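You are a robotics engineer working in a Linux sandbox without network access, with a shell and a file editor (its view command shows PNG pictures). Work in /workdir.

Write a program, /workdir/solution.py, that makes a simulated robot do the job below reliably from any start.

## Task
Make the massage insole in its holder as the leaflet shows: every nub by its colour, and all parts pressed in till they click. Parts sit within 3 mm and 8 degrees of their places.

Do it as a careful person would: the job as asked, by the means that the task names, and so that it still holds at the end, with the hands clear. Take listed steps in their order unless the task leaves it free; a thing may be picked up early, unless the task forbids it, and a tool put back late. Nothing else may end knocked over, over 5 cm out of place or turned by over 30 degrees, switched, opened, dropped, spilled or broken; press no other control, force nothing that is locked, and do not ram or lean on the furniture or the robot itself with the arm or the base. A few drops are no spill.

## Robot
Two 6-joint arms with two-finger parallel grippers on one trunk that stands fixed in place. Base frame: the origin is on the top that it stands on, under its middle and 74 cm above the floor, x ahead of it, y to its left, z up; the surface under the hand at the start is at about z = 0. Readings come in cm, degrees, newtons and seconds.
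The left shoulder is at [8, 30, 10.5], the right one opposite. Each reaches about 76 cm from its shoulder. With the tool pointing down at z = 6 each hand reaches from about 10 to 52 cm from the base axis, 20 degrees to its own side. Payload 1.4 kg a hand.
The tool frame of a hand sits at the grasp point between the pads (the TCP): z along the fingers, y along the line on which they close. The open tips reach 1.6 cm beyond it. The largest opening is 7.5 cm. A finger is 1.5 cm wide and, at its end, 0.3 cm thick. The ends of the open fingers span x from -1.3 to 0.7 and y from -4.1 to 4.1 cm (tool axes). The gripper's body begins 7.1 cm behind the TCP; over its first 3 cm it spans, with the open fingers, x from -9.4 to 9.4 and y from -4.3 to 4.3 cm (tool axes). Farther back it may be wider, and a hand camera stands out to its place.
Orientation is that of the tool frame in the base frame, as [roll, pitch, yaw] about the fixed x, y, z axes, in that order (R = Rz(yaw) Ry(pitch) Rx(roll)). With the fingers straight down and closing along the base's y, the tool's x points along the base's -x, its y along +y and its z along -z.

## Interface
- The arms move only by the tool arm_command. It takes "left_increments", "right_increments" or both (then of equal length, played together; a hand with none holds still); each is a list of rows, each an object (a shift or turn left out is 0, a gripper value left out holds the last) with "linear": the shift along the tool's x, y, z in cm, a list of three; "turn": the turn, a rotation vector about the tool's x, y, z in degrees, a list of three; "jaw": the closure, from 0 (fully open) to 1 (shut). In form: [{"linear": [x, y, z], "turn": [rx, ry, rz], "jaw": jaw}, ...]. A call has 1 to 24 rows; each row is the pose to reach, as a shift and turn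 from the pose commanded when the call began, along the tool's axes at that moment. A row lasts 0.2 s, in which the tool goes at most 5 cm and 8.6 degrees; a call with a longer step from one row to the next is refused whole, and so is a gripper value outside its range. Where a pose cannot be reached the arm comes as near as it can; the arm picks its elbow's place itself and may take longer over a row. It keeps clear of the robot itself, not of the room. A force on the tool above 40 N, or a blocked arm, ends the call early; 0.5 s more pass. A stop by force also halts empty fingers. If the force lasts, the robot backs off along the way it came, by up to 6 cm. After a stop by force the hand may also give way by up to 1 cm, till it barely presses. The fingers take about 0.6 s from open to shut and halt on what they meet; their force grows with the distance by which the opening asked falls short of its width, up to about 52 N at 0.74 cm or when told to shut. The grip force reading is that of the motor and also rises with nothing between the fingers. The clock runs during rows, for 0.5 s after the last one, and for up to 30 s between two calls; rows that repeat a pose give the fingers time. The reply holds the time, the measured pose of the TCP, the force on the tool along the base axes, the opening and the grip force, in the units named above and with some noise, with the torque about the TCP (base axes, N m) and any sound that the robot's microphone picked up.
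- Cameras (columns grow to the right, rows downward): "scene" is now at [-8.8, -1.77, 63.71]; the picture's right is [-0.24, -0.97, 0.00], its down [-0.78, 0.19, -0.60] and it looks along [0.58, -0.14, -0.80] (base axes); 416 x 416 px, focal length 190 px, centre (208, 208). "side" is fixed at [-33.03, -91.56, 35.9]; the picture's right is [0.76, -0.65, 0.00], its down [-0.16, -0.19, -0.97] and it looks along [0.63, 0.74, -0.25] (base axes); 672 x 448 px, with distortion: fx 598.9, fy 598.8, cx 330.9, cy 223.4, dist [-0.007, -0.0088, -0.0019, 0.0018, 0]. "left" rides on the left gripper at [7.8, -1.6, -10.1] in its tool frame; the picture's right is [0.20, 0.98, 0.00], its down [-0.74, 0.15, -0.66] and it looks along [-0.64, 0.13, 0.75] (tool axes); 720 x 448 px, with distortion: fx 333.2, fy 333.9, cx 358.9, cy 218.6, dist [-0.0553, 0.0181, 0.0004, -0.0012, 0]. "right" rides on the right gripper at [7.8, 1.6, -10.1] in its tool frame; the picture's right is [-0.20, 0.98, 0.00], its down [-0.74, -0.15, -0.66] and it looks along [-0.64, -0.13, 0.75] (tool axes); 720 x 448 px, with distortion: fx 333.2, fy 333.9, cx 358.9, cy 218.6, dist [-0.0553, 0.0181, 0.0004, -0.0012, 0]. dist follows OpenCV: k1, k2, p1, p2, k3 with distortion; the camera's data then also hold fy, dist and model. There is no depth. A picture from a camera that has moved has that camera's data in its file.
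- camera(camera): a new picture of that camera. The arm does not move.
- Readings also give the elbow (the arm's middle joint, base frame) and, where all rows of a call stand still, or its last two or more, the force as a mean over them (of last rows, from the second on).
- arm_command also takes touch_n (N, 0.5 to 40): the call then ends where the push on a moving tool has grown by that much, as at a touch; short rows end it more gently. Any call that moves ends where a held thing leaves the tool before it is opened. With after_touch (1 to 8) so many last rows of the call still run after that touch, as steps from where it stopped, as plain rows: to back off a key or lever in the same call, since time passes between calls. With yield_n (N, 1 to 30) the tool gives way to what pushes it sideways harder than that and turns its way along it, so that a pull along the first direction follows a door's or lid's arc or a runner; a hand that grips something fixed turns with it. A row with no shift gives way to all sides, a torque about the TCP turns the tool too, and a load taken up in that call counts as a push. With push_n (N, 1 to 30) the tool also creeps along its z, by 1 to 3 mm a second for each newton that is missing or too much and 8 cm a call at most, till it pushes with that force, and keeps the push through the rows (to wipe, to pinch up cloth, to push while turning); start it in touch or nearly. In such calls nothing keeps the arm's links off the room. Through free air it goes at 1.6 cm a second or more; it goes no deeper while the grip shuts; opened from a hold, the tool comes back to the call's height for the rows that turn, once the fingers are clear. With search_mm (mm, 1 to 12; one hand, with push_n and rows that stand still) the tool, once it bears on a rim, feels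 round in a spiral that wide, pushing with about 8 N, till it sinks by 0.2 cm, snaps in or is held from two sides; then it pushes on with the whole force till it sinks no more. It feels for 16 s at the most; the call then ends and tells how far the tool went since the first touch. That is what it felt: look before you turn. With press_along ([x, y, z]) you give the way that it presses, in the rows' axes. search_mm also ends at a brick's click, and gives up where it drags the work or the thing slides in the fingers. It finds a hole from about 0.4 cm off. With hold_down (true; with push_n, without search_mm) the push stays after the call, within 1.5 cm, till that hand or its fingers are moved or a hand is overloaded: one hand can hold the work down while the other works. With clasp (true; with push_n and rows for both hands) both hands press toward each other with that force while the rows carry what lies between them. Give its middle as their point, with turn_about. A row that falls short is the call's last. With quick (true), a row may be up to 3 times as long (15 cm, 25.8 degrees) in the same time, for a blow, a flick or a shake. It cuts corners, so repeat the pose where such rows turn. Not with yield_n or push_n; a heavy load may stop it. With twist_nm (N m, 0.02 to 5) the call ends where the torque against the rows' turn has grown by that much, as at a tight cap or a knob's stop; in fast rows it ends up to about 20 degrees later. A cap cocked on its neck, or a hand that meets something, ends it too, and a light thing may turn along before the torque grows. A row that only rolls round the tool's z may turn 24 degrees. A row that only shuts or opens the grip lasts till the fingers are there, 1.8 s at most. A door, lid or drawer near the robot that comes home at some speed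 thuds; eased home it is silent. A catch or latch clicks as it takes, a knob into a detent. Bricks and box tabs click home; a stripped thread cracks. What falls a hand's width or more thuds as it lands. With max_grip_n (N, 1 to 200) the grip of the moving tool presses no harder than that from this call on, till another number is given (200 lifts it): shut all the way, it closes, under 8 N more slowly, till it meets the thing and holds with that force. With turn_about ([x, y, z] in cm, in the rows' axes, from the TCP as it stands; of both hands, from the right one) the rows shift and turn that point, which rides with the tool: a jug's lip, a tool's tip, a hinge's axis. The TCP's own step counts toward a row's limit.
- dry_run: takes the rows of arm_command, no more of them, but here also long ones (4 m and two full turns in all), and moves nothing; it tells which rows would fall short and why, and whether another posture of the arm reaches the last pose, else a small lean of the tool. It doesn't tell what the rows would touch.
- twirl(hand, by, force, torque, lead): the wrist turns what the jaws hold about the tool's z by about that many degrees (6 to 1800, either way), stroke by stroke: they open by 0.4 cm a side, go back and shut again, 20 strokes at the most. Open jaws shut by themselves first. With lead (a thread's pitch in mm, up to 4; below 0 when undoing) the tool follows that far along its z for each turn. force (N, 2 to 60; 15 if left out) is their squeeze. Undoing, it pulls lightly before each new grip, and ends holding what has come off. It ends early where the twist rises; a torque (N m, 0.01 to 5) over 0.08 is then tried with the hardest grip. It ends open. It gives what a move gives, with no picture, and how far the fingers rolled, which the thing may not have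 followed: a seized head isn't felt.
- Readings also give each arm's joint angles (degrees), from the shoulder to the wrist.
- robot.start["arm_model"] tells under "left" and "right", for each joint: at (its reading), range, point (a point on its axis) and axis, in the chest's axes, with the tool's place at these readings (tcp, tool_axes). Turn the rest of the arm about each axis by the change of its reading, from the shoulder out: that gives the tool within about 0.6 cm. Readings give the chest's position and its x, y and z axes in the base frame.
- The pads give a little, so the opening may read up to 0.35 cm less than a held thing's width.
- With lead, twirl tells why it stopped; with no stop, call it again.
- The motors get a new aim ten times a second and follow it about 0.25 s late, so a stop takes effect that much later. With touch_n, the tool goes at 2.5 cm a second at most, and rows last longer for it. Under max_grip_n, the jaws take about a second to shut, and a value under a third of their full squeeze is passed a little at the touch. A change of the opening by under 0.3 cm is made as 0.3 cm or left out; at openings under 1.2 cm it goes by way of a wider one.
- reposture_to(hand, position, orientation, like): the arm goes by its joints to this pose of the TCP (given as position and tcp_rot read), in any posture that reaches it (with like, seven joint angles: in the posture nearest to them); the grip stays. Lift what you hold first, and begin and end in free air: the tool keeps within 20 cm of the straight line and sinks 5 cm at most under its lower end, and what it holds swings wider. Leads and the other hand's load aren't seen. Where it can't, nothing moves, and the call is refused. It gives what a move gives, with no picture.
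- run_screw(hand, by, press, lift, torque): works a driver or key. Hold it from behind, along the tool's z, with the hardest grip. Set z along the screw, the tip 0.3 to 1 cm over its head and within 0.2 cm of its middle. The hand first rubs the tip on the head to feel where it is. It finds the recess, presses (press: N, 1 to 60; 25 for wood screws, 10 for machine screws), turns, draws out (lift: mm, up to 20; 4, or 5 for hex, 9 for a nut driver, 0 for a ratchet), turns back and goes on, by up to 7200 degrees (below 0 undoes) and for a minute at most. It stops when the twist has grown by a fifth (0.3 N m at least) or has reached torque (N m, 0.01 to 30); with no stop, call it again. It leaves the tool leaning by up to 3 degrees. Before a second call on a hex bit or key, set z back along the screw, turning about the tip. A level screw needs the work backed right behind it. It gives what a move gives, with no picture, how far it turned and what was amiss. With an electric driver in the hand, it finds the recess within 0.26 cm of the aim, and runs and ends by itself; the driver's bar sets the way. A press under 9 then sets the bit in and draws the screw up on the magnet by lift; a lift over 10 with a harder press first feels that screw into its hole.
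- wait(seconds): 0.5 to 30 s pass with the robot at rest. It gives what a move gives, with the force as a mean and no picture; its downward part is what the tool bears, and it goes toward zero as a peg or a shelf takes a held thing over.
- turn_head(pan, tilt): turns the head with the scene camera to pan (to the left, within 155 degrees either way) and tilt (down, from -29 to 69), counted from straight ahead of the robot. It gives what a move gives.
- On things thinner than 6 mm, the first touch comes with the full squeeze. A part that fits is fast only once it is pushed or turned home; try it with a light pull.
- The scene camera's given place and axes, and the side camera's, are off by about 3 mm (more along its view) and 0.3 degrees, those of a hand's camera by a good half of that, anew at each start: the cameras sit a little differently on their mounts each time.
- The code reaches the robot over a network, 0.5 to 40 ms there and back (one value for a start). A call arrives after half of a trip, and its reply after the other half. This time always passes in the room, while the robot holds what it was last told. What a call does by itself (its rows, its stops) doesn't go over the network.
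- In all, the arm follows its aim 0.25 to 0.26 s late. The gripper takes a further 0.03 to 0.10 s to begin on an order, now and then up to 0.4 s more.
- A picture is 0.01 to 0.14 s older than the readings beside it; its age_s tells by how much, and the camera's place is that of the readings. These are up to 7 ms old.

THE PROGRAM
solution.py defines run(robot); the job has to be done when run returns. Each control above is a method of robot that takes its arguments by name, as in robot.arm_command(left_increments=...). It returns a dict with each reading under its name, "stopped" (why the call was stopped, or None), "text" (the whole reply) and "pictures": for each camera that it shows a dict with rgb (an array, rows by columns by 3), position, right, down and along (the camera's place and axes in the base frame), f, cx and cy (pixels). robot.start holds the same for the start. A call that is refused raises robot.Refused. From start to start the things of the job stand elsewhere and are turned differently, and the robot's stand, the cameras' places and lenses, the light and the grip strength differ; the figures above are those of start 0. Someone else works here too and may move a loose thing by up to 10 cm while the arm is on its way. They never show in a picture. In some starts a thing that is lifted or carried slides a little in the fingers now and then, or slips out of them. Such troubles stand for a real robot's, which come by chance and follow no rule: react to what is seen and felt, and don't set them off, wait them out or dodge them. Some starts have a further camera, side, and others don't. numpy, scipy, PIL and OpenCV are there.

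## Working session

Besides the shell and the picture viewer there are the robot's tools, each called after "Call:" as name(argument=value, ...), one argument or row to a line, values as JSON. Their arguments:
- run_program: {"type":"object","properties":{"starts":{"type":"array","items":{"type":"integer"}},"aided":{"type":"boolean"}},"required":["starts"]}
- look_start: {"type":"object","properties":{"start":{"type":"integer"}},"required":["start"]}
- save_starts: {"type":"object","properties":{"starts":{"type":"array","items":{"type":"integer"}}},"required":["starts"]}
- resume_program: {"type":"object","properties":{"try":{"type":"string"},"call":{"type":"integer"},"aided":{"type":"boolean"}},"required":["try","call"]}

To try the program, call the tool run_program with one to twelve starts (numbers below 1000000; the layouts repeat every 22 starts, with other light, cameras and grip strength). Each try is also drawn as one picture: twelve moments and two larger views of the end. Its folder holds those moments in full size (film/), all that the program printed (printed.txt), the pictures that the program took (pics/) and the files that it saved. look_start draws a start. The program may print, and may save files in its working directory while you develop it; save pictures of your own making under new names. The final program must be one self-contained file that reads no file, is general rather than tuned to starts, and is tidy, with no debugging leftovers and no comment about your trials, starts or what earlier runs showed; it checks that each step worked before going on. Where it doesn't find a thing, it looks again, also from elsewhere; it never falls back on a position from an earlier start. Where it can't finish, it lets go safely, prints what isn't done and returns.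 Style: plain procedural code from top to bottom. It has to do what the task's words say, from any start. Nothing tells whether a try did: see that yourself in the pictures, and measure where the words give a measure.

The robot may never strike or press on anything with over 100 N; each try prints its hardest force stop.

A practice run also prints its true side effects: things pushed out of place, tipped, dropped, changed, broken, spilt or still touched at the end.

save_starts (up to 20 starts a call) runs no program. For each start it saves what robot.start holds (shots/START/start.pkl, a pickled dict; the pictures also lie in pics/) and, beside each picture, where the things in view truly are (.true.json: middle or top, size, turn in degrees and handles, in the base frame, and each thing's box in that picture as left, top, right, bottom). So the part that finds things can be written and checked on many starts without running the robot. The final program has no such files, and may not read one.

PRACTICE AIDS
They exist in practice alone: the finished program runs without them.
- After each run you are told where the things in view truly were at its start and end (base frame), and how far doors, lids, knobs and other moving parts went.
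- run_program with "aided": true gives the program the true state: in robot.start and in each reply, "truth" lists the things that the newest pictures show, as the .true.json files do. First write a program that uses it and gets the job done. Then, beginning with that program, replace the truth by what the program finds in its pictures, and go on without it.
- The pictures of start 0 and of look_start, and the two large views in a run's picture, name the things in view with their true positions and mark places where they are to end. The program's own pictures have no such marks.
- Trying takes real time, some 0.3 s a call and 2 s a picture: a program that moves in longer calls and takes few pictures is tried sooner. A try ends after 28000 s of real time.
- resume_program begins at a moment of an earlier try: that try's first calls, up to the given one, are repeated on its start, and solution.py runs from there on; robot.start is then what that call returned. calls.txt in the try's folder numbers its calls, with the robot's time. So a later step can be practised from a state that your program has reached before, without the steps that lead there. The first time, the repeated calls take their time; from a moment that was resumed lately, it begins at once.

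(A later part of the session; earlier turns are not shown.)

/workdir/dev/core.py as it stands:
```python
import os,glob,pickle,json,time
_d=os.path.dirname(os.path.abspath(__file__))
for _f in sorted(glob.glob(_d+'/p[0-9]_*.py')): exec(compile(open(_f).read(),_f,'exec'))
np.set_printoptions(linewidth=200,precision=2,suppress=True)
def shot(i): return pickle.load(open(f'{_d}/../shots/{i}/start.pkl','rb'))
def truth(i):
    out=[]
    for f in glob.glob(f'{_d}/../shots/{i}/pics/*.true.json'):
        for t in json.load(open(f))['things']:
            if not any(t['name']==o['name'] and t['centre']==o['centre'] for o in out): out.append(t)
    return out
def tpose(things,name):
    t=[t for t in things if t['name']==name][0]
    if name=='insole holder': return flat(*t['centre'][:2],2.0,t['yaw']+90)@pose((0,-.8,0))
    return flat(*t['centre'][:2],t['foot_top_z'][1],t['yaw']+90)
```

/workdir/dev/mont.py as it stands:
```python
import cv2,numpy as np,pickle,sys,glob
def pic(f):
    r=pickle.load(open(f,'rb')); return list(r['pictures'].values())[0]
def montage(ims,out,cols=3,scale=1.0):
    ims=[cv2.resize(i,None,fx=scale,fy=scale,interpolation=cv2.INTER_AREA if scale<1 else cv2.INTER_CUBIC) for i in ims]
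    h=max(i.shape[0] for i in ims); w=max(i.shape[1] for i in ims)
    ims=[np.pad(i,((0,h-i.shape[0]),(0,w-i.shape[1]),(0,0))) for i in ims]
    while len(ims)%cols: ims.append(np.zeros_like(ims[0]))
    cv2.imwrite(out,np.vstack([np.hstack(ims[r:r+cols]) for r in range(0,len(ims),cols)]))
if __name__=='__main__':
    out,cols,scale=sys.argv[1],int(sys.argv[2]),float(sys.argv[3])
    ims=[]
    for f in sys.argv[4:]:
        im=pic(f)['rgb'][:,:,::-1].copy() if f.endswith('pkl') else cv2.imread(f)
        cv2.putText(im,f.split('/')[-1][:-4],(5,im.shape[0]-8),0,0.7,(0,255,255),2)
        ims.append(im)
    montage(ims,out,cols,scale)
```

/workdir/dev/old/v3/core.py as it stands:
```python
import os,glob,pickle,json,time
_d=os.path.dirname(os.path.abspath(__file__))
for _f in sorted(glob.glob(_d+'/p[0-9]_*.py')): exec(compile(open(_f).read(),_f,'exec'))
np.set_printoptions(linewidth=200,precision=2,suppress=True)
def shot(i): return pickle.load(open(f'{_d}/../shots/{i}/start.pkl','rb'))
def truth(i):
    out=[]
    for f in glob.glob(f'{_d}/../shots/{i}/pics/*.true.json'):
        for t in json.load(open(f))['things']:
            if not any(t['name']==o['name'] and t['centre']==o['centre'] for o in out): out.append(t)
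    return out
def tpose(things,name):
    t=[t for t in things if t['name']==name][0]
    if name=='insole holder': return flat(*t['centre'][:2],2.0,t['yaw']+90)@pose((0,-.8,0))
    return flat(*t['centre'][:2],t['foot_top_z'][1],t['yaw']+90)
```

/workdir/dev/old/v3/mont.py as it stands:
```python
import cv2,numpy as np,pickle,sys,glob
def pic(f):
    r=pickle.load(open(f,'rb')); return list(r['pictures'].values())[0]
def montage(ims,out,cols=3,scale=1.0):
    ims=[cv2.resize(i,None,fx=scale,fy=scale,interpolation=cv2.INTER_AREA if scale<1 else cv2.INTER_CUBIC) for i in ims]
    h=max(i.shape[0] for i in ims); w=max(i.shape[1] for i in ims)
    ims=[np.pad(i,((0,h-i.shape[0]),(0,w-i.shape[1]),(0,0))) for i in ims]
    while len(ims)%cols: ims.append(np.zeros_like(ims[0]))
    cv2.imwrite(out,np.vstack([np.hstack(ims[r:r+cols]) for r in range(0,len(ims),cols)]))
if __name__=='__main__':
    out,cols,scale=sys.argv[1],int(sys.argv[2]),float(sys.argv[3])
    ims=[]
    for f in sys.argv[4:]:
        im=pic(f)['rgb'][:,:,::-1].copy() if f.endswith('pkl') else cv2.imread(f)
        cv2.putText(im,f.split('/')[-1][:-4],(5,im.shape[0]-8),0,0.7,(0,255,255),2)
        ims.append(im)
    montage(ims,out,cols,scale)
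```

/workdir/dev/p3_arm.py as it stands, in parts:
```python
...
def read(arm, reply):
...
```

```bash
cd /workdir/dev; cat p6_steps.py tail.py
```

```text
# ---------------------------------------------------------------- the steps

def carry_footbed(work, part):
    """Take the footbed, line it up over the holder and set it down between the pins."""
    grip = take(work, part)
    arm, holder = grip.arm, work.holder

    def goal():
        return where(arm, holder) @ part.seat @ np.linalg.inv(grip.held)

    aside = 8 if hand(arm)[1, 3] > goal()[1, 3] else -8
    bring(work, arm, pose((0, aside, 3.5)) @ goal(), height=7.5)
    sight(work, arm, holder, look_in_hand(work, grip, part))
    bring(work, arm, raised(goal(), 1.8), height=7.5)
    for _ in range(6):
        view = look_in_hand(work, grip, part)
        rim = fit(view, lambda eye: [straight_edges(HOLDER_RIM, (60, 20, 60))], where(arm, holder),
                  [0.02, 0.2, 0.1, 0.2, 0.2, 0.5], 'any', (8, 5, 3, 2, 2))
        seat = (rim.pose if rim.share > 0.6 else where(arm, holder)) @ part.seat
        miss = difference(seat, hand(arm) @ grip.held)
        say('bed miss', miss)  #DBG
        if np.hypot(*miss[3:5]) > 2.5 or np.hypot(*miss[:2]) > 1:
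            drive(arm, raised(hand(arm), 2))
            drive(arm, raised(goal(), 1.8), pace=1.2)
        elif np.hypot(*miss[:2]) > 0.12 or abs(miss[5]) > 0.5:
            poise(arm, grip.held, raised(seat, 0.9), 0.7)
        else:
            break
    drive(arm, raised(hand(arm), seat[2, 3] - (hand(arm) @ grip.held)[2, 3] - 0.1), pace=0.5)
    let_go(arm, 7.5)


def lay_footbed(work, part):
    """Lay the footbed into the holder, anew till it lies flat between the pins."""
    bed = work.bed
    for _ in range(4):
        try:
            carry_footbed(work, part)
            place = work.holder.rough[:3, 3]
        except Lost as lost:
            place = lost.args[0]
            say('NOTE lost at', place)  #DBG
        bed.z, bed.fallen, bed.seen = HOLDER_TOP + FOOTBED_THICKNESS, True, {}
        bed.rough = flat(*place[:2], bed.z, yaw_of(work.holder.rough))
        locate(work, work.arm, bed)
        miss = apply(bed.rough, part.body) - apply(where(work.arm, work.holder) @ part.seat, part.body)
        say('bed lies', np.abs(miss).max(0))  #DBG
        if np.all(np.abs(miss) < (0.8, 0.8, 0.45)):
            bed.fallen, bed.rough = False, flat(*bed.rough[:2, 3], bed.z, yaw_of(bed.rough))
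            return
    raise Trouble('the footbed does not lie in the holder')


def insert(work, grip, part):
    """Set a held part's stem into its hole, by light touches that are each checked in a picture."""
    arm, bed, failures = grip.arm, work.bed, 0
    for _ in range(3):
        joints = inverse(arm.side, where(arm, bed) @ grip.seat @ np.linalg.inv(grip.held))
        joints[1] += 2.3 / jacobian(arm.side, joints)[2, 1]
        bring(work, arm, forward(arm.side, joints))
        aside, lead, sinking = np.zeros(3), np.zeros(3), False
        for touches in range(7):
            if not sight(work, arm, bed, look_in_hand(work, grip, part)):
                locate(work, arm, bed)
                break
            tip, hole = grip.held @ pose((0, 0, -STEM)), where(arm, bed) @ grip.seat
            miss = difference(hole, hand(arm) @ tip)
            say('miss', part.name, touches, miss, 'in tool', miss[:3] @ hand(arm)[:3, :3], 'held', grip.held[:3, 3])  #DBG
            if miss[2] > 0.4 and np.hypot(*miss[:2]) < 0.45:
                return True
            if np.hypot(*wrist_step(arm, tip, hole)[1:3]) > 3 or touches == 6:
                break
            sinking = miss[2] > 0.2 and not sinking
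            if sinking:
                probe(arm, tip[:3, 3], 0.3)
                continue
            if touches:
                lead += np.clip(0.5 * (miss[:3] + aside), -0.12, 0.12) * (1, 1, 0)
                aside = apply(flat(0, 0, 0, 137 * failures), (0.06 * np.sqrt(failures), 0, 0))
                failures += 1
            poise(arm, tip, pose(aside + lead) @ hole, 0.55)
            probe(arm, tip[:3, 3], (hand(arm) @ tip - hole)[2, 3] + 0.1)
    return False


def set_down(work, grip, place):
    """Set a held part down at a pose in the footbed's frame, and let go."""
    arm, local = grip.arm, place @ np.linalg.inv(grip.held)
    bring(work, arm, raised(where(arm, work.bed) @ local, 2.3))
    sight(work, arm, work.bed, look(arm))
    lower(arm, where(arm, work.bed) @ local, FINGER_CORNER, (0.35, 0.35, 0.25))
    let_go(arm)


def press_on_top(work, part):
    """Press a part that stands in its hole with the shut fingertips. Tells whether it clicked."""
    arm, tips = work.arm, (0, 0, 1.6)
    top = apply(part.seat, (0, 0, part.body[:, 2].max() + 0.15))
    for force in (22, 27):
        tilt, turn = max(product((0, 10, 20), range(-90, 91, 15)), key=lambda option: comfort(
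            arm, work.bed.rough @ hand_pose(top, option[1], option[0], tips)) - 0.08 * option[0])
        local = hand_pose(top, turn, tilt, tips)
        bring(work, arm, raised(where(arm, work.bed) @ local, 2), 1.0)
        if not sight(work, arm, work.bed, look(arm)):
            locate(work, arm, work.bed)
            continue
        if lower(arm, raised(where(arm, work.bed) @ local, 0.3), tips, (0.2, 0.2, 0.25)):
            probe(arm, tips, 0.4)
            press(arm, tips, force)
        drive(arm, raised(hand(arm), 2.5))
        say('on top', force, arm.clicked)  #DBG
        if arm.clicked:
            return True
    return False


def find_loose(work, part, place):
    """Find a part that has come loose near a place, and look at it closely with an arm that can take it to its seat."""
    bed, sure, found, part.loose = work.bed, 0.38 if part.nub else 0.15, [], True
    for centre, distance, radius in ((place, 27, 11), (place, 38, 22), (bed.rough[:3, 3], 38, 22),
                                     (part.origin.rough[:3, 3], 38, 22)):
        found.append(scan(work, part, np.r_[centre[:2], 2], distance, radius))
        if found[-1].score > sure:
            break
    middle = apply(best_of(found).pose, (0, 0, MIDDLE))
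    grips = [plan_upright(work, arm, part, flat(*middle, yaw_of(bed.rough)), bed.rough) for arm in work.arms]
    arm = max(grips, key=lambda grip: min(grip.score, 9) + (grip.arm is work.arm)).arm
    if arm is not work.arm:
        locate(work, arm, bed)
    found = scan(work, part, middle, 19, 2)
    if found.score < 0.65 * sure:
        raise Trouble(f'the {part.name} is lost')
    return found.pose


def note_loose(work, part, frame):
    """Make a loose part's pose the place to take it from. A nub that lies ready on a ledge goes by the footbed."""
    local = np.linalg.inv(where(work.arm, work.bed)) @ frame
    middle = apply(local, (0, 0, MIDDLE))
    if np.linalg.norm(middle - LEDGES, axis=1).min() < 1.2 and slant_of(local) > 75 and abs(heading_of(local)) < 25:
        part.source = work.bed
        part.spot = flat(*middle[:2], LEDGES[0][2], heading_of(local)) @ pose((MIDDLE, 0, 0), (0, -90, 0))
        return
    if slant_of(frame) < 35:
        frame = frame @ flat(0, 0, 0, -180 * round(yaw_of(local) / 180) if part.colour == 'orange' else -yaw_of(local))
        frame = levelled(frame) if slant_of(frame) < 9 else frame
    part.source = make_thing(part.name, frame[2, 3], lambda eye: part_contour(part, eye), part.colour, None, 8,
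                             large=False, fallen=True, rough=frame)
    part.spot = np.eye(4)
    remember(work.arm, part.source, frame)


def stands_in_hole(work, part):
    frame = part.source.rough @ part.spot
    miss = difference(frame, where(work.arm, work.bed) @ part.seat)
    return np.all(np.abs(miss[:3]) < 0.45) and slant_of(frame) < 9


def try_to_seat(work, part):
    """Take a part to its hole and press it in. Tells whether it clicked; if not, it lies near the hand."""
    if part.loose and stands_in_hole(work, part):
        return work.arm.clicked or press_on_top(work, part)
    grip = take(work, part)
    arm = grip.arm
    arm.clicked = False
    if grip.way == 'shifting':
        set_down(work, grip, grip.seat)
        return False
    if not insert(work, grip, part):
        set_down(work, grip, raised(grip.seat, STEM))
        return False
    press(arm, grip.held[:3, 3], 23 if grip.way == 'upright' else 4)
    let_go(arm)
    say('pressed', part.name, arm.clicked)  #DBG
    return arm.clicked or press_on_top(work, part)


def install(work, part):
    """Seat a part. If it gets lost on the way or does not click, find it and go on from where it lies."""
    say('INSTALL', part.name)  #DBG
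    for arm in work.arms:
        arm.clicked = False
    for _ in range(9):
        try:
            if try_to_seat(work, part):
                part.seated = True
                return
            place = hand(work.arm)[:3, 3]
        except Lost as lost:
            place = lost.args[0]
            say('NOTE lost at', place)  #DBG
        note_loose(work, part, find_loose(work, part, place))
    raise Trouble(f'the {part.name} does not click in')


def make_part(name, colour, source, seat, body, stem, turns, widths, **more):
    """A part, with the turns at which the fingers can take it and its width at each."""
    part = SimpleNamespace(name=name, colour=colour, source=source, origin=source, seat=pose(seat), body=body, stem=stem,
                           half_size=body[:, :2].max(0), turns=turns, widths=np.broadcast_to(widths, len(turns)),
                           nub=False, grip_at=(0, 0, 0), squeeze=35, spot=np.eye(4), loose=False, seated=False,
                           blocked=[])
    vars(part).update(more)
    return part


def make_work(robot):
    """The arms, the things to look for, and the parts in the order in which they go in."""
    arms = [make_arm(robot, name) for name in SIDES]
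    work = SimpleNamespace(robot=robot, arms=arms, arm=arms[0], nubs=dict.fromkeys(SOCKETS))
    work.holder = make_thing('holder', HOLDER_TOP, lambda eye: [footbed_outline(168) * (0.99, 0.985, 1, 1, 1, 1)],
                             'line', lambda view, *area: find_outline(view, 'line', *area), 30)
    work.bed = make_thing('footbed', RAIL_TOP + FOOTBED_THICKNESS, lambda eye: footbed_contour(), 'bright',
                          lambda view, *area: find_outline(view, 'bright', *area), 50)
    work.board = make_thing('nub board', SOCKET_TOP, lambda eye: board_contour(eye, work.nubs), 'any', find_board, 40,
                            slides=2)
    heel, arch, around = turned(HEEL), turned(ARCH, ARCH_STRETCH), np.arange(-135, 136, 15)
    work.pads = [make_pad('heel cushion', 'green', heel), make_pad('arch support', 'orange', arch)]
    nubs = [make_part(colour + ' nub', colour, work.board, (*hole, 0), turned(NUB), turned(NUB_STEM), around, 1.2,
                      nub=True) for hole, colour in zip(NUB_HOLES, 4 * ['black'] + 3 * ['blue'] + 3 * ['yellow'])]
    work.parts = [make_part('footbed', 'bright', work.bed, (0, 0, FOOTBED_THICKNESS), footbed_outline(60)[:, :3], None,
                            [WAIST_YAW], 6.3, grip_at=(*WAIST, -FOOTBED_THICKNESS), squeeze=20),
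                  nubs[0],
                  make_part('heel cushion', 'green', work.pads[0], (*HEEL_HOLE, 0), heel, turned(HEEL_STEM), around, 4),
                  make_part('arch support', 'orange', work.pads[1], (*ARCH_SLOT, 0), arch, turned(ARCH_STEM, 4),
                            [-90, 0, 90], [4.8, 2.6, 4.8]),
                  *nubs[1:]]
    return work


def prepare(work):
    """Check the hands' cameras, and find out roughly where everything is."""
    for arm in work.arms:
        synchronise(arm)
        calibrate_camera(arm)
        park(arm)
    missing = [work.holder, work.bed, work.board]
    survey(work, missing)
    for pan in (0, 25, -25):
        missing = [thing for thing in missing if thing.rough is None]
        if missing:
            work.robot.turn_head(pan=pan, tilt=55)
            survey(work, missing)
    for thing in missing:
        if thing.rough is None:
            raise Trouble(f'the {thing.name} is not to be seen')
    for pad in work.pads:
        pad.rough = work.bed.rough
    survey(work, work.pads)


def withdraw(arm):
    """Put down what the hand may still hold, and take it clear of the work."""
    if arm.load:
        with suppress(Lost):
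            drive(arm, raised(hand(arm), 2 - hand(arm)[2, 3]), pace=0.5, touch_n=12)
        let_go(arm)
    park(arm)


def run(robot):
    work = make_work(robot)
    pending = list(work.parts)
    try:
        prepare(work)
        lay_footbed(work, pending[0])
        del pending[0]
        while pending:
            install(work, pending[0])
            del pending[0]
    except (Trouble, robot.Refused) as trouble:
        print(f'Stopped: {trouble}. Not done:', ', '.join(part.name for part in pending))
        say('NOTE stopped', trouble)  #DBG
    for arm in work.arms:
        with suppress(robot.Refused):
            withdraw(arm)


# ================================================================ development logging
import pickle as _pickle, time as _time, sys
np.set_printoptions(linewidth=200, precision=2, suppress=True)
_log = open('log.txt', 'w', buffering=1)
_count = [0]
def say(*a):
    print(*a, file=_log)
_send, _fit, _look, _learn = send, fit, look, learn
_calls = [0]
def send(arm, aims, jaw=None, **options):
    r = _send(arm, aims, jaw, **options)
    t = r['text']
    extra = [l for l in t.split('\n') if not l.startswith(('left_', 'right_', 'chest', 'head', 'time', 'truth', 'left joints allow', 'right joints allow'))]
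    say('  send t=%.1f' % r['time'], arm.name, len(aims), jaw if jaw is None else round(jaw, 2), options or '', 'at', hand(arm)[:3, 3], 'slack', arm.aim - arm.joints, 'F', r[arm.name + '_contact_force'], 'gap', arm.gap, r[arm.name + '_finger_force'], r['stopped'] or '', ' | '.join(extra)[:400])
    return r
def look(arm):
    v = _look(arm)
    _count[0] += 1
    v.index = _count[0]
    _pickle.dump(dict(rgb=v.rgb.astype(np.uint8), camera=v.camera, clear=np.packbits(v.clear), focal=v.focal, centre=v.centre, dist=v.dist, hand=hand(arm), gap=arm.gap, name=arm.name, joints=arm.joints, offsets=arm.offsets), open('v%03d.pkl' % v.index, 'wb'))
    say('LOOK', v.index, arm.name)
    return v
def fit(view, shape, guess, spread, kind, *a, **k):
    r = _fit(view, shape, guess, spread, kind, *a, **k)
    if sys._getframe(1).f_code.co_name == '<listcomp>' and sys._getframe(2).f_code.co_name == 'fit_loose' or sys._getframe(1).f_code.co_name == 'fit_loose': return r
    say('  fit', getattr(view, 'index', '-'), kind, 'n', r.count, 'share %.2f' % r.share, 'at', r.pose[:3, 3], 'yaw %.1f slant %.1f' % (yaw_of(r.pose), slant_of(r.pose)), 'moved', difference(r.pose, guess), 'sd', np.sqrt(np.diag(r.covariance)))
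    if hasattr(view, 'index'):
        c = np.vstack(shape(apply(np.linalg.inv(r.pose), view.camera[:3, 3])))
        px = project(view, apply(r.pose, c[:, :3]))
        _pickle.dump(px[in_sight(view, px)], open('v%03d.fits' % view.index, 'ab'))
    return r
def learn(arm, found, z):
    local = np.linalg.inv(hand(arm)) @ found.pose
    _learn(arm, found, z); p = hand(arm) @ local
    say('  learn', arm.name, arm.offsets, 'left over z %.2f slant %.2f' % (p[2, 3] - z, slant_of(p)))
_run = run
def run(robot):
    try:
        _run(robot)
    except Exception:
        import traceback; say(traceback.format_exc()); print(traceback.format_exc()[-200:])
```

```bash
cd /workdir; ls; ls tries 2>/dev/null | tail -20; cat dev/sum.py dev/show.py
```

```text
__pycache__
dev
pics
runs
shots
solution.py
start0
tmp
import sys,glob,re
for run in sorted(glob.glob(f'/workdir/runs/{sys.argv[1]}*'),key=lambda r:int(r.split('start')[1])):
    out=[]; t=0; looks=0; cur=None
    for l in open(run+'/log.txt'):
        m=re.match(r'  send t=(\S+)',l)
        if m: t=float(m[1])
        if l.startswith('LOOK'): looks+=1
        if l.startswith('INSTALL'): out.append('| '+l.split()[1][:4]+':')
        if l.startswith('plan'): out.append('u' if 'upending' in l else 's' if 'shifting' in l else 'p')
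        if l.startswith('poise'): out.append('.')
        if l.startswith('miss'): out.append(re.search(r' (\d+) \[',l)[1])
        if l.startswith('bed miss'): out.append('b')
        if l.startswith('pressed'): out.append('+' if 'True' in l else '-')
        if l.startswith('on top'): out.append('T+' if 'True' in l else 'T-')
        if l.startswith('bed lies'): out.append(l[8:].strip())
        if l.startswith('scan'): out.append('S')
        if l.startswith('NOTE'): out.append('<'+l[5:].strip()+'>')
        if 'stopped' in l: out.append('<STOP>')
        if 'heard' in l and not re.search(r'heard: snap\s*$',l): out.append('<'+l[l.index('heard'):].strip()[:30]+'>')
        if l.startswith('<run_path>') or re.match(r'\w*(Error|Refused)',l): out.append(' !! '+l.strip())
    print(run.split('/')[-1],'t=%.0f'%t,'looks',looks,''.join(out).replace('|',' |'))
import sys,os
from core import *
from mont import montage
def load(run,i):
    d=pickle.load(open(f'{run}/v{i:03d}.pkl','rb')); rgb=d['rgb'].astype(np.float32)
    v=SimpleNamespace(**d); v.rgb=rgb; v.grey=rgb.mean(2); v.soft=cv2.GaussianBlur(np.log(rgb+10),(0,0),1.0); v.clear=np.unpackbits(d['clear']).reshape(rgb.shape[:2]); return v
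def draw(run,i,zoom=1,crop=None,marks=True):
    v=load(run,i); im=v.rgb.astype(np.uint8)[:,:,::-1].copy()
    g=min(2.0,150/np.percentile(im,90)); im=np.clip(im*max(g,1),0,255).astype(np.uint8)
    x0,y0,x1,y1=crop or (0,0,im.shape[1],im.shape[0])
    im=cv2.resize(im[y0:y1,x0:x1],None,fx=zoom,fy=zoom,interpolation=cv2.INTER_CUBIC)
    f=f'{run}/v{i:03d}.fits'; k=0
    if marks and os.path.exists(f):
        f=open(f,'rb')
        while True:
            try: px=pickle.load(f)
            except EOFError: break
            for p in px: cv2.circle(im,tuple((((p-(x0,y0)+.5)*zoom-.5)*16).astype(int).tolist()),12,[(0,0,255),(0,255,0),(255,0,255),(255,255,0)][k%4],-1,cv2.LINE_AA,4)
            k+=1
    cv2.putText(im,str(i),(5,im.shape[0]-8),0,0.7,(0,255,255),2); return im
if __name__=='__main__':
    # show.py run cols zoom crop|- idx...
    run=sorted(glob.glob(f'/workdir/runs/{sys.argv[1]}*'))[-1]; crop=None if sys.argv[4]=='-' else (240,60,480,260) if sys.argv[4]=='tip' else tuple(map(int,sys.argv[4].split(',')))
    montage([draw(run,int(i.rstrip('n')),float(sys.argv[3]),crop,not i.endswith('n')) for i in sys.argv[5:]],'/workdir/tmp/a.png',int(sys.argv[2]))
```

```bash
cd /workdir/runs/024_start8; ls | head -30; grep -v '^  fit\|^  learn' log.txt | sed -n 1,10p | cut -c1-200; sed -n 224,385p log.txt | grep -v '^  fit\|^  learn\|poise short' | cut -c1-210
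```

```text
calls.txt
film
film.png
log.txt
pics
printed.txt
solution.py
v001.fits
v001.pkl
v002.fits
v002.pkl
v003.fits
v003.pkl
v004.fits
v004.pkl
v005.fits
v005.pkl
v006.fits
v006.pkl
v007.fits
v007.pkl
v008.fits
v008.pkl
v009.fits
v009.pkl
v010.fits
v010.pkl
v011.fits
v011.pkl
v012.fits
  send t=2.1 left 2 None  at [39.19 29.45 16.85] slack [-0.19 -0.41  0.22 -0.11 -0.41 -0.27] F [3.6, -1.3, 2.8] gap 7.5 0.0  
  send t=4.9 left 11 None  at [24.99 53.06 18.82] slack [-0.14 -0.35  0.11 -0.37 -0.21 -0.24] F [1.3, 0.2, 0.5] gap 7.5 0.0  
  send t=6.7 right 2 None  at [ 39.7  -29.52  17.03] slack [-0.08 -0.26 -0.81  0.48 -0.22 -0.07] F [-0.9, 1.0, -2.3] gap 7.5 0.1  
  send t=9.5 right 11 None  at [ 25.24 -52.96  18.95] slack [-0.46 -0.42  0.47 -0.47  0.11 -0.17] F [2.1, -0.3, 0.9] gap 7.5 0.0  
survey holder 0.72 [32.67  8.33  2.  ] -3
survey footbed 1.00 [31.67 27.33  2.5 ] 3
survey nub board 1.00 [ 27.25 -18.75   1.8 ] -3
survey heel cushion 0.85 [23.8 39.8  1.8] 0
survey arch support 0.68 [35.6 40.2  1.8] -27
plan footbed upright left score 13.8 tilt 0 joints [  6.68   0.61 125.03  54.36  90.    -0.72] [ 39.68  18.55 103.06  58.39  90.    26.28]
INSTALL black nub
plan black nub upright left score 13.1 tilt 12 joints [64.12 51.1  50.36 66.56 90.76  3.56] [36.98 22.8  94.14 51.07 90.5   2.34]
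  send t=163.2 left 2 None  at [31.59  7.97 11.13] slack [-0.06 -0.81  0.16 -0.08  0.3   0.16] F [-1.2, 1.6, -1.3] gap 3.15 0.1  
  send t=166.6 left 13 0.0  at [ 23.71 -13.21  14.61] slack [ 0.19  0.68 -0.42 -0.59 -0.38 -0.53] F [-3.0, 8.3, -3.7] gap 7.5 0.1  
LOOK 27 left
plan black nub upright right score 13.0 tilt 0 joints [  8.75  -9.85 134.3   55.55  90.    27.57] [45.87 49.53 52.03 78.44 90.   95.46]
  send t=168.9 left 1 None  at [ 23.74 -13.02  17.09] slack [ 0.28  0.67 -0.51 -0.03 -0.26 -0.29] F [-3.0, 9.0, -5.2] gap 7.5 0.0  
  send t=176.6 left 32 None  at [25.25 52.82 18.87] slack [-0.47 -0.13 -0.03  0.72 -0.49 -0.34] F [3.2, 2.6, 2.1] gap 7.5 0.1  
  send t=179.8 right 13 None  at [ 21.11 -25.92  16.89] slack [ 0.59 -0.2   0.14  0.49 -0.34  0.37] F [2.4, -1.3, 1.2] gap 1.93 0.1  
  send t=181.3 right 5 0.65  at [ 21.11 -25.86   5.87] slack [ 0.17  0.49  0.48 -0.73  0.2  -0.  ] F [0.1, -1.9, 1.8] gap 2.62 0.0  
LOOK 28 right
  send t=183.0 right 4 None  at [ 20.6  -25.47   3.53] slack [ 0.68  0.18  0.46 -0.48 -0.32  0.59] F [-0.6, -1.0, 0.6] gap 2.62 0.0  
LOOK 29 right
  send t=184.6 right 4 1.0 {'max_grip_n': 35} at [ 20.66 -25.43   3.51] slack [0.29 0.14 0.04 0.05 0.03 0.06] F [0.7, 0.1, 0.9] gap 1.12 32.5  
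held [0.07 0.16 1.71] wanted [0.1  0.   1.82]
  send t=186.0 right 4 None  at [ 20.56 -25.4    7.  ] slack [ 0.12 -0.48 -0.66  0.33  0.04 -0.01] F [-0.7, -1.2, -2.4] gap 1.12 32.3  
  send t=186.8 right 1 None  at [ 20.45 -25.47   8.08] slack [ 0.31 -0.   -0.72  0.27  0.08  0.09] F [-0.9, -0.7, -1.6] gap 1.12 32.1  
  send t=190.3 right 15 None  at [34.7   7.86  8.09] slack [ 0.35  1.14 -1.37  0.82  0.43  0.4 ] F [-6.1, -7.5, -3.0] gap 1.12 32.2  
  send t=191.1 right 1 None  at [34.64  7.99  6.56] slack [ 0.16  0.59 -0.18  0.16  0.24  0.23] F [1.3, 1.2, 1.3] gap 1.12 32.7  
LOOK 30 right
miss black nub 0 [-0.71 -0.69 -1.2  -2.12  1.48  0.21] in tool [-0.03 -1.05  1.15] held [ 0.04 -0.01  1.7 ]
  send t=193.5 right 8 None  at [33.96  7.37  5.94] slack [-0.07  0.59 -0.18  0.33  0.32  0.25] F [0.6, -1.4, -1.4] gap 1.12 32.5  
  send t=195.3 right 6 None  at [34.24  7.4   5.94] slack [ 0.26  0.51 -0.11  0.57  0.75  0.61] F [2.8, 3.3, 1.4] gap 1.12 32.1  
  send t=197.0 right 6 None  at [34.02  7.46  5.91] slack [0.2  0.33 0.04 0.29 0.49 0.44] F [-1.2, -1.4, -0.7] gap 1.12 32.3  
  send t=198.8 right 6 None  at [33.74  7.32  5.71] slack [ 0.01  0.51 -0.7   0.37  0.49  0.13] F [-1.6, -3.2, -1.3] gap 1.12 32.4  
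  send t=200.8 right 7 None  at [33.74  7.21  5.26] slack [ 0.06  2.31  1.07 -0.18  1.3   0.  ] F [2.4, 1.8, 7.0] gap 1.12 32.2  
LOOK 31 right
miss black nub 1 [ 0.33  0.11 -0.06  0.28 -1.5   0.03] in tool [-0.15  0.31  0.05] held [ 0.05 -0.    1.7 ]
  send t=203.1 right 8 None  at [34.19  7.48  6.03] slack [-0.07 -0.72 -0.24  0.68  0.4   0.05] F [1.5, 1.6, -0.5] gap 1.12 32.3  
  send t=204.9 right 6 None  at [34.29  7.51  6.06] slack [-0.01 -0.59 -0.42  0.84  0.55  0.17] F [3.4, 3.1, 0.4] gap 1.12 32.3  
  send t=206.7 right 6 None  at [34.26  7.38  6.2 ] slack [ 0.   -0.51 -0.19  0.26  0.23  0.44] F [-0.1, -1.1, -1.0] gap 1.12 31.8  
  send t=208.6 right 7 None  at [34.15  7.26  5.21] slack [-0.01  2.72  0.51  0.48  1.26  0.  ] F [-1.9, -2.5, 5.1] gap 1.12 32.7  
LOOK 32 right
NOTE lost in hand
miss black nub 2 [-0.17 -0.03 -0.03 -0.06  0.01 -0.12] in tool [ 0.09 -0.14  0.03] held [ 0.05 -0.    1.7 ]
  send t=211.1 right 8 None  at [33.9   7.27  6.  ] slack [-0.1  -0.6  -0.45  0.37  0.33  0.22] F [-0.5, -1.5, -2.4] gap 1.12 32.6  
  send t=212.9 right 6 None  at [34.05  7.29  6.03] slack [-0.06 -0.71 -0.15  0.02  0.35  0.26] F [-0.2, -1.4, -0.7] gap 1.12 32.1  
  send t=214.8 right 7 None  at [33.95  7.08  5.24] slack [0.06 2.7  0.65 0.09 1.27 0.09] F [-0.8, -0.1, 5.5] gap 1.12 32.0  
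LOOK 33 right
miss black nub 3 [ 0.08  0.18 -0.06  0.24 -0.45  0.12] in tool [0.08 0.18 0.06] held [ 0.05 -0.    1.7 ]
  send t=217.2 right 8 None  at [34.16  7.41  6.08] slack [-0.1  -0.72 -0.04  0.54  0.18  0.04] F [3.2, 3.9, -0.1] gap 1.12 32.5  
  send t=219.2 right 7 None  at [33.98  7.25  4.76] slack [-0.06  2.02  0.78  0.2   1.24  0.08] F [0.1, 1.8, 4.9] gap 1.12 31.8  
LOOK 34 right
miss black nub 4 [ 0.04 -0.01  0.5   0.35 -0.44 -0.12] in tool [-0.03  0.02 -0.5 ] held [ 0.05 -0.01  1.71]
  send t=221.6 right 8 None  at [34.04  7.13  4.29] slack [0.1  6.7  4.17 0.12 5.9  0.07] F [-1.5, -1.1, 21.0] gap 1.12 32.1  heard: snap
  send t=222.9 right 3 None  at [33.99  7.29  4.72] slack [-0.06  0.59 -0.12  0.17  0.33 -0.09] F [5.1, 5.0, 4.9] gap 1.12 31.9  
  send t=224.2 right 1 0.74  at [34.02  7.25  4.72] slack [ 0.03  0.66 -0.26  0.26  0.43 -0.09] F [0.4, 0.9, -0.2] gap 1.93 0.1  
  send t=225.8 right 5 None  at [34.02  7.19  7.9 ] slack [ 0.03  1.12 -1.07  0.71  0.29  0.  ] F [-0.7, -1.5, 0.1] gap 1.93 0.0  
pressed black nub True
INSTALL black nub
plan black nub upright left score 13.1 tilt 0 joints [59.27 50.36 52.81 76.83 90.   90.14] [33.35 43.24 63.1  73.67 90.    2.26]
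  send t=228.1 right 4 None  at [34.14  7.2  16.54] slack [-0.19 -1.61  1.52 -1.08 -0.46 -0.01] F [5.0, 6.9, 2.7] gap 1.93 0.0  
  send t=234.9 right 28 None  at [ 25.22 -53.18  18.68] slack [-0.13 -0.54 -0.03  0.23  0.18 -0.13] F [3.6, -3.4, 3.0] gap 1.93 0.1  
  send t=242.6 left 32 None  at [ 29.29 -13.59  16.68] slack [ 0.18  0.64 -1.37  0.52 -0.53  0.46] F [-1.7, 2.7, -2.2] gap 7.5 0.1  
  send t=244.2 left 5 0.65  at [ 29.32 -13.71   6.1 ] slack [ 0.17  0.33 -0.08 -0.06  0.48  0.41] F [-2.1, 5.3, -1.6] gap 2.7 0.1  
LOOK 35 left
  send t=245.9 left 4 None  at [ 29.07 -13.44   3.94] slack [ 0.15  0.91 -0.41  0.3   0.26  0.33] F [1.0, 0.1, 1.7] gap 2.7 0.1  
  send t=246.6 left 1 None  at [ 29.14 -13.17   4.64] slack [-0.11 -0.88 -0.31 -0.08 -0.4  -0.29] F [4.7, -9.2, 1.5] gap 2.7 0.0  
  send t=247.6 left 2 None  at [ 29.12 -13.28   3.93] slack [ 0.24  1.11 -0.46  0.06  0.3  -0.03] F [0.4, -0.3, -0.2] gap 2.7 0.1  
  send t=248.5 left 1 None  at [ 29.09 -13.14   4.55] slack [ 0.03 -0.97 -0.35 -0.14 -0.43  0.16] F [-0.8, 0.5, -1.5] gap 2.7 0.0  
  send t=249.5 left 2 None  at [ 28.95 -13.25   3.85] slack [ 0.13  1.98 -1.98  0.72  0.32  0.11] F [-1.8, 3.6, -0.8] gap 2.7 0.1  
LOOK 36 left
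  send t=251.7 left 4 1.0 {'max_grip_n': 35} at [ 29.02 -13.38   3.32] slack [ 0.01 -0.52  0.34  0.08  0.15  0.11] F [3.3, -3.3, 0.3] gap 1.3 30.2  
held [-0.   -0.02  1.48] wanted [ 0.1  -0.    1.82]
  send t=253.6 left 4 None  at [ 29.14 -13.2    5.61] slack [-0.01 -1.03 -0.24  0.26 -0.34 -0.16] F [3.5, -5.1, -0.2] gap 1.12 28.5  
  send t=254.3 left 1 None  at [ 29.13 -13.26   7.78] slack [-0.32 -0.63  0.13  0.02 -0.4  -0.51] F [2.9, -5.8, 2.3] gap 1.12 28.2  
  send t=257.5 left 13 None  at [42.22  7.08  7.49] slack [-0.4  -0.95  0.    0.12  0.52 -0.63] F [6.1, -3.6, 1.5] gap 1.12 28.6  
  send t=258.2 left 1 None  at [42.24  7.14  5.99] slack [-0.31 -1.02  0.35 -0.15  0.52 -0.64] F [2.7, -2.3, 0.7] gap 1.12 28.2  
LOOK 37 left
miss black nub 0 [-0.08  0.52 -1.23  1.79  1.99 -0.31] in tool [0.41 0.39 1.21] held [-0.    0.01  1.48]
  send t=260.7 left 8 None  at [42.01  7.55  5.51] slack [-0.1   0.76 -0.4   0.29  0.58  0.46] F [-7.2, 4.5, -1.4] gap 1.12 28.2  
  send t=262.4 left 6 None  at [42.22  7.48  5.43] slack [-0.28  0.56 -0.19  0.28  0.18  0.41] F [-5.4, 3.9, -1.6] gap 1.12 28.1  
  send t=264.2 left 6 None  at [42.28  7.63  5.44] slack [-0.16  0.54 -0.16  0.37  0.31  0.4 ] F [-0.2, 0.6, -0.2] gap 1.12 27.8  
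  send t=265.9 left 6 None  at [42.27  7.6   5.38] slack [-0.02  0.2   0.28  0.04  0.49  0.42] F [-0.8, 0.8, -0.5] gap 1.12 28.4  
  send t=268.1 left 7 None  at [42.09  7.49  4.31] slack [-0.23  1.68  0.65 -0.85 -0.07  0.1 ] F [2.0, -1.1, 4.9] gap 1.12 28.1  
LOOK 38 left
miss black nub 1 [ 0.01 -0.06  0.52 -0.86  0.62  0.25] in tool [-0.04 -0.03 -0.52] held [-0.01  0.01  1.5 ]
  send t=270.4 left 8 None  at [41.98  7.41  4.02] slack [-0.09  6.48  2.92 -5.27 -0.51  0.02] F [0.4, 0.5, 22.3] gap 1.1 27.7  heard: snap
  send t=271.6 left 3 None  at [42.01  7.51  4.38] slack [ 0.1   0.64 -0.25  0.02 -0.07  0.1 ] F [4.6, -3.9, 4.4] gap 1.12 27.6  heard: pop
  send t=272.9 left 1 0.74  at [42.    7.49  4.4 ] slack [ 0.1   0.49  0.04 -0.23  0.02  0.11] F [-2.0, 1.1, 0.7] gap 1.93 0.1  
  send t=274.5 left 5 None  at [41.95  7.56  7.29] slack [ 0.14  0.66 -0.95  0.58  0.    0.14] F [-4.3, 2.9, -0.9] gap 1.93 0.0  
pressed black nub False
  send t=276.5 left 7 1.0  at [42.1   7.45  7.29] slack [-0.33 -1.24  0.82 -0.56 -0.41  0.51] F [7.3, -4.4, 1.4] gap 0.0 4.2  
LOOK 39 left
  send t=277.6 left 2 None  at [42.15  7.62  5.78] slack [-0.32 -1.06  0.87 -0.5  -0.44  0.24] F [5.3, -4.4, 0.9] gap 0.0 3.8  
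  send t=279.6 left 7 None  at [42.12  7.56  5.6 ] slack [-0.13  2.41  0.94 -1.27  0.44  0.07] F [3.1, -1.9, 8.1] gap 0.0 4.3  
  send t=281.7 left 8 None  at [42.13  7.62  5.35] slack [ 0.    6.35  2.74 -4.79  2.18  0.01] F [1.7, -1.3, 21.2] gap 0.0 4.4  heard: snap
  send t=282.9 left 3 None  at [42.13  7.6   5.58] slack [ 0.04  0.05  0.42 -0.39  0.18  0.04] F [1.4, -0.6, 1.5] gap 0.0 4.4  
  send t=283.7 left 1 None  at [42.02  7.74  7.86] slack [-0.03 -0.36 -1.57  0.88 -0.27 -0.16] F [-7.1, 2.5, -2.9] gap 0.0 3.8  
on top 22 True
INSTALL black nub
plan black nub upright left score 12.3 tilt 21 joints [56.77 51.02 51.36 56.84 93.13  8.19] [28.58 29.05 85.83 44.37 93.31  8.67]
  send t=287.1 left 10 None  at [ 34.71 -13.42   8.18] slack [ 0.19  0.82 -0.47 -0.8   0.37 -0.52] F [-2.9, 6.7, -2.6] gap 0.0 3.6  
  send t=287.8 left 1 0.65  at [ 34.9  -13.29   6.14] slack [-0.06 -0.98  1.01 -0.94  0.07 -0.24] F [5.9, -9.5, 2.2] gap 2.6 0.0  
LOOK 40 left
  send t=289.4 left 4 None  at [ 35.13 -12.84   3.56] slack [-0.32 -1.4   1.28 -1.11  0.26 -0.46] F [3.6, -5.9, 2.2] gap 2.6 0.1  
  send t=290.2 left 1 None  at [ 35.08 -12.82   4.84] slack [-0.32 -1.33 -0.58  0.31 -0.2  -0.28] F [-1.7, 1.1, -1.9] gap 2.6 0.1  
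  send t=291.0 left 1 None  at [ 35.17 -13.02   3.99] slack [-0.42 -1.07  1.08 -0.74  0.12  0.22] F [6.6, -8.7, 2.5] gap 2.6 0.0  
LOOK 41 left
  send t=292.6 left 4 1.0 {'max_grip_n': 35} at [ 35.06 -12.94   3.73] slack [-0.17 -0.26 -0.29  0.13  0.04  0.02] F [2.2, -3.2, 0.9] gap 0.0 10.1  
  send t=294.0 left 4 1.0 {'max_grip_n': 35} at [ 35.06 -12.94   3.73] slack [-0.17 -0.26 -0.29  0.13  0.04  0.02] F [1.3, -2.3, 0.1] gap 0.0 10.0  
  send t=295.3 left 4 1.0 {'max_grip_n': 35} at [ 35.06 -12.94   3.73] slack [-0.17 -0.26 -0.29  0.13  0.04  0.02] F [1.1, -1.5, 0.3] gap 0.0 9.7  
  send t=296.3 left 1 0.65  at [ 35.09 -12.94   3.73] slack [-0.11 -0.3  -0.21  0.1   0.16  0.08] F [0.2, 0.3, 0.5] gap 2.6 0.0  
  send t=297.8 left 5 None  at [ 35.14 -12.85   6.58] slack [-0.01  0.95 -1.5   1.07  0.19  0.17] F [-5.7, 10.0, -3.1] gap 2.6 0.0  
```

```bash
cd /workdir/dev; python3 show.py 024_start8 2 1 - 27n 28n 35n 36n 40n 41n
```

```text
(no output)
```

View /workdir/tmp/a.png

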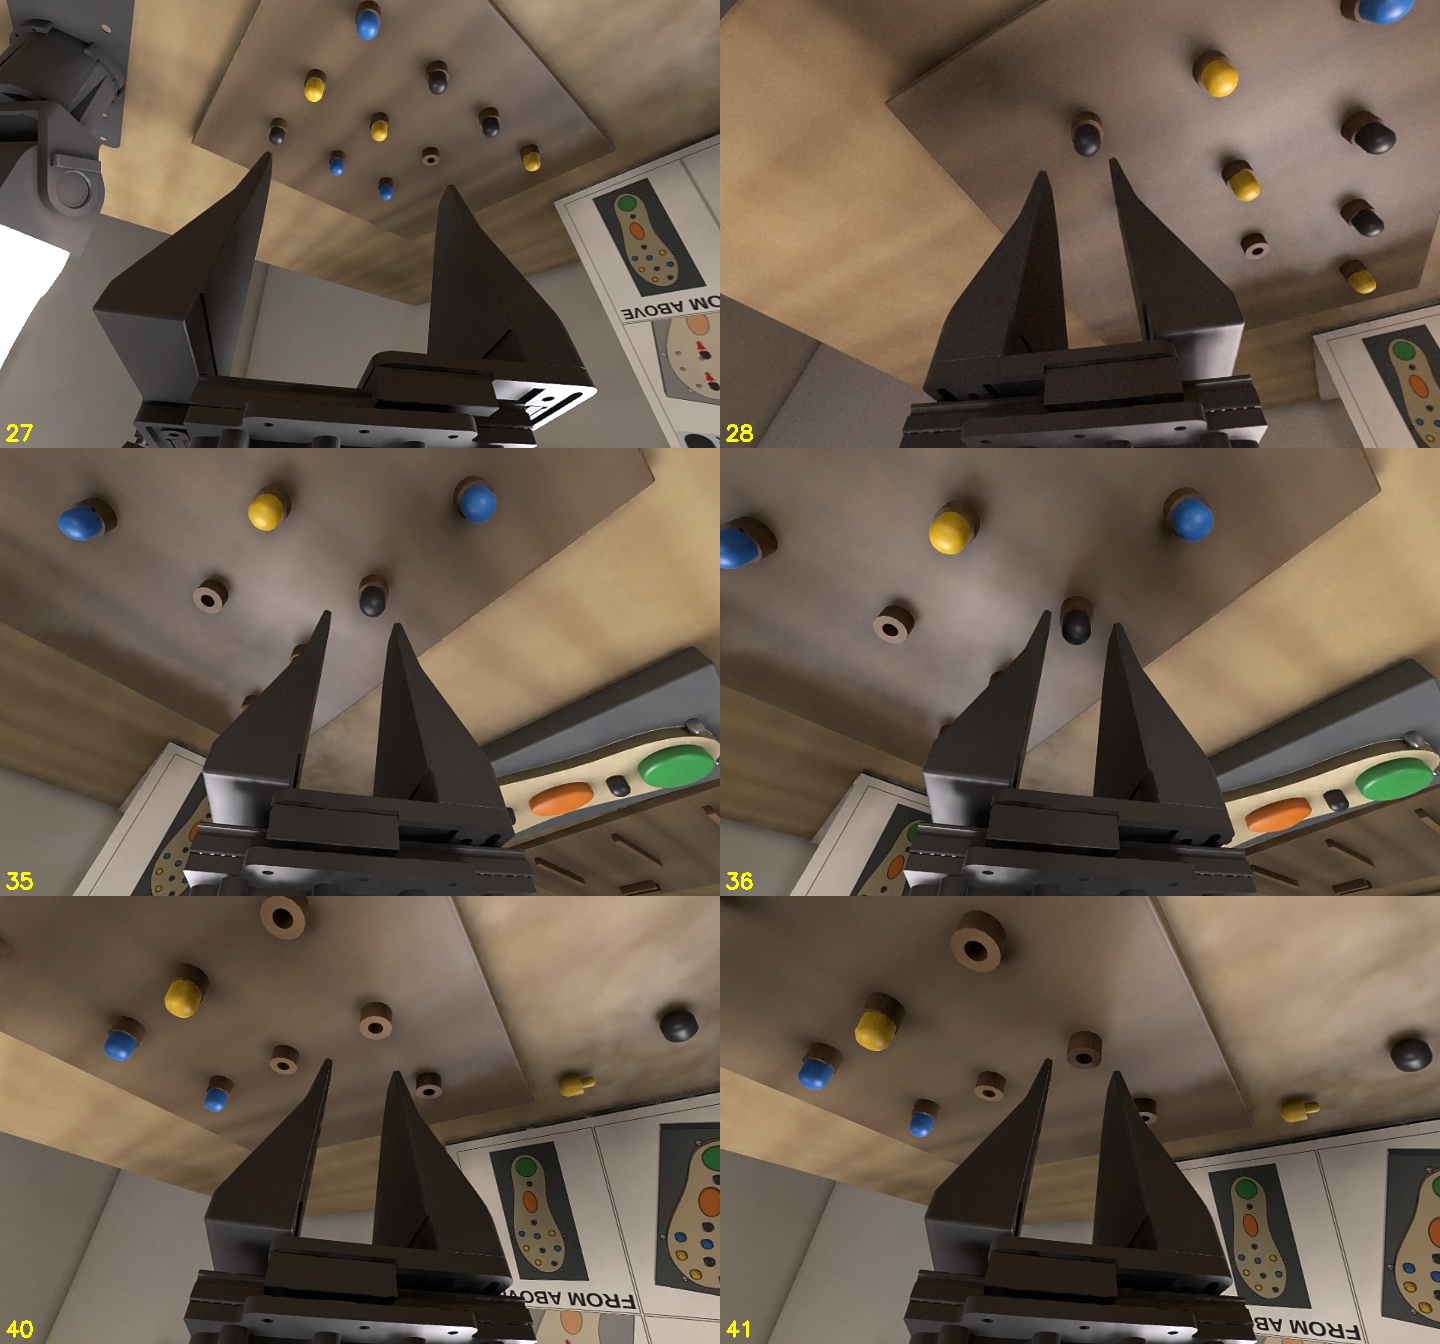

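```bash
cd /workdir/runs; grep -h "fit \(35\|36\|40\|41\) any" 024_start8/log.txt | cut -c1-170; echo; python3 - <<'E'
import glob,re,collections
import numpy as np
g=collections.defaultdict(list)
for f in sorted(glob.glob('/workdir/runs/0[12][0-9]*/log.txt')):
    if int(f.split('/')[-2][:3])<17: continue
    L=open(f).read().split('\n'); name=None
    for i,l in enumerate(L):
        if l.startswith('plan'): name=' '.join(l.split()[1:4])
        if l.startswith('held'):
            j=i-1
            gap=float(re.search(r'gap (\S+)',L[j])[1])
            v=[float(x) for x in re.findall(r'-?\d+\.\d*(?:e-?\d+)?',l)]
            key=name.replace('black ','').replace('blue ','').replace('yellow ','')
            g[key].append((gap,v[2]-v[5],f.split('/')[-2],i))
for k,v in g.items():
    gaps=np.array([a[0] for a in v]); dz=np.array([a[1] for a in v])
    print(k,len(v),'gaps',sorted(collections.Counter(np.round(gaps,1)).items()),'dz pct',np.percentile(dz,[0,1,5,50,95,99,100]).round(2))
print([a for a in g['nub upright'] if a[0]>1.17 or abs(a[1])>0.25])
E
```

```text
  fit 35 any n 185 share 0.96 at [ 28.6 -19.5   2. ] yaw -3.8 slant 0.7 moved [-0.36  0.26 -0.06 -0.29  0.27 -0.03] sd [0.   0.   0.01 0.07 0.05 0.03]
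  fit 36 any n 174 share 0.98 at [ 28.65 -19.41   1.9 ] yaw -3.3 slant 0.4 moved [-0.03  0.02 -0.02  0.09  0.07  0.09] sd [0.   0.   0.01 0.06 0.04 0.02]
  fit 40 any n 188 share 0.76 at [ 29.1  -18.85   2.11] yaw -3.0 slant 0.4 moved [ 0.4   0.51  0.05 -0.07 -0.22 -0.03] sd [0.   0.01 0.01 0.06 0.06 0.04]
  fit 41 any n 183 share 0.79 at [ 29.04 -18.81   1.85] yaw -2.9 slant 0.3 moved [-0.04 -0.03 -0.15  0.09 -0.07  0.17] sd [0.   0.01 0.01 0.05 0.05 0.03]
Traceback (most recent call last):
  File "<stdin>", line 11, in <module>
TypeError: 'NoneType' object is not subscriptable
```

```bash
cd /workdir/runs; cat 024_start8/printed.txt | head -40; grep -n "" 024_start8/calls.txt | sed -n 1,3p
```

```text
1:1 0.8 s reposture_to
2:2 0.8 s camera
3:3 2.1 s arm_command
```

```bash
cd /workdir/runs; python3 - <<'E'
import glob,re,collections
import numpy as np
g=collections.defaultdict(list)
for f in sorted(glob.glob('/workdir/runs/0[12][0-9]*/log.txt')):
    if int(f.split('/')[-2][:3])<17: continue
    L=open(f).read().split('\n'); name=None
    for i,l in enumerate(L):
        if l.startswith('plan'): name=' '.join(l.split()[1:4])
        if l.startswith('held'):
            j=i-1
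            m=re.search(r'gap (\S+)',L[j])
            if not m: continue
            gap=float(m[1])
            v=[float(x) for x in re.findall(r'-?\d+\.\d*(?:e-?\d+)?',l)]
            key=name.replace('black ','').replace('blue ','').replace('yellow ','')
            g[key].append((gap,round(v[2]-v[5],2),f.split('/')[-2],i))
for k,v in g.items():
    gaps=np.array([a[0] for a in v]); dz=np.array([a[1] for a in v])
    print(k,len(v),'gaps',[(float(a),b) for a,b in sorted(collections.Counter(np.round(gaps,1)).items())],'dz pct',np.percentile(dz,[0,1,5,50,95,99,100]).round(2))
print([a for a in g['nub upright'] if a[0]>1.17 or abs(a[1])>0.25])
E
```

```text
footbed right score 2 gaps [(5.9, 1), (6.1, 1)] dz pct [-0.33 -0.33 -0.31 -0.16 -0.01  0.01  0.01]
heel cushion right 1 gaps [(3.7, 1)] dz pct [-0.11 -0.11 -0.11 -0.11 -0.11 -0.11 -0.11]
arch support left 4 gaps [(2.3, 1), (2.4, 1), (4.3, 2)] dz pct [0.04 0.04 0.04 0.06 0.16 0.18 0.18]
nub right 28 gaps [(1.1, 28)] dz pct [-0.15 -0.15 -0.15 -0.07  0.03  0.07  0.08]
footbed left score 2 gaps [(5.8, 1), (6.0, 1)] dz pct [-0.14 -0.14 -0.14 -0.12 -0.1  -0.1  -0.1 ]
heel cushion left 3 gaps [(3.7, 3)] dz pct [-0.15 -0.15 -0.14 -0.08  0.03  0.04  0.04]
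footbed upright right 12 gaps [(4.9, 1), (5.0, 6), (5.1, 3), (5.8, 1), (5.9, 1)] dz pct [-0.24 -0.23 -0.2  -0.06  0.14  0.19  0.2 ]
nub upright 167 gaps [(1.1, 164), (1.2, 2), (1.3, 1)] dz pct [-0.34 -0.2  -0.16 -0.04  0.1   0.16  0.24]
nub shifting 10 gaps [(1.1, 9), (1.8, 1)] dz pct [-0.05 -0.05 -0.03  0.05  0.21  0.27  0.28]
nub upending 6 gaps [(1.1, 6)] dz pct [-0.06 -0.06 -0.05  0.01  0.45  0.49  0.5 ]
footbed upright left 10 gaps [(4.9, 1), (5.0, 6), (5.1, 2), (6.0, 1)] dz pct [-0.23 -0.23 -0.21 -0.08  0.01  0.05  0.06]
heel cushion upright 23 gaps [(3.7, 22), (3.8, 1)] dz pct [-0.2  -0.19 -0.16 -0.05  0.09  0.15  0.16]
arch support upright 19 gaps [(2.3, 4), (2.4, 6), (4.2, 1), (4.3, 6), (4.4, 2)] dz pct [-0.13 -0.11 -0.03  0.05  0.23  0.24  0.24]
[(1.21, -0.14, '022_start0', 150), (1.3, -0.34, '024_start8', 326)]
```

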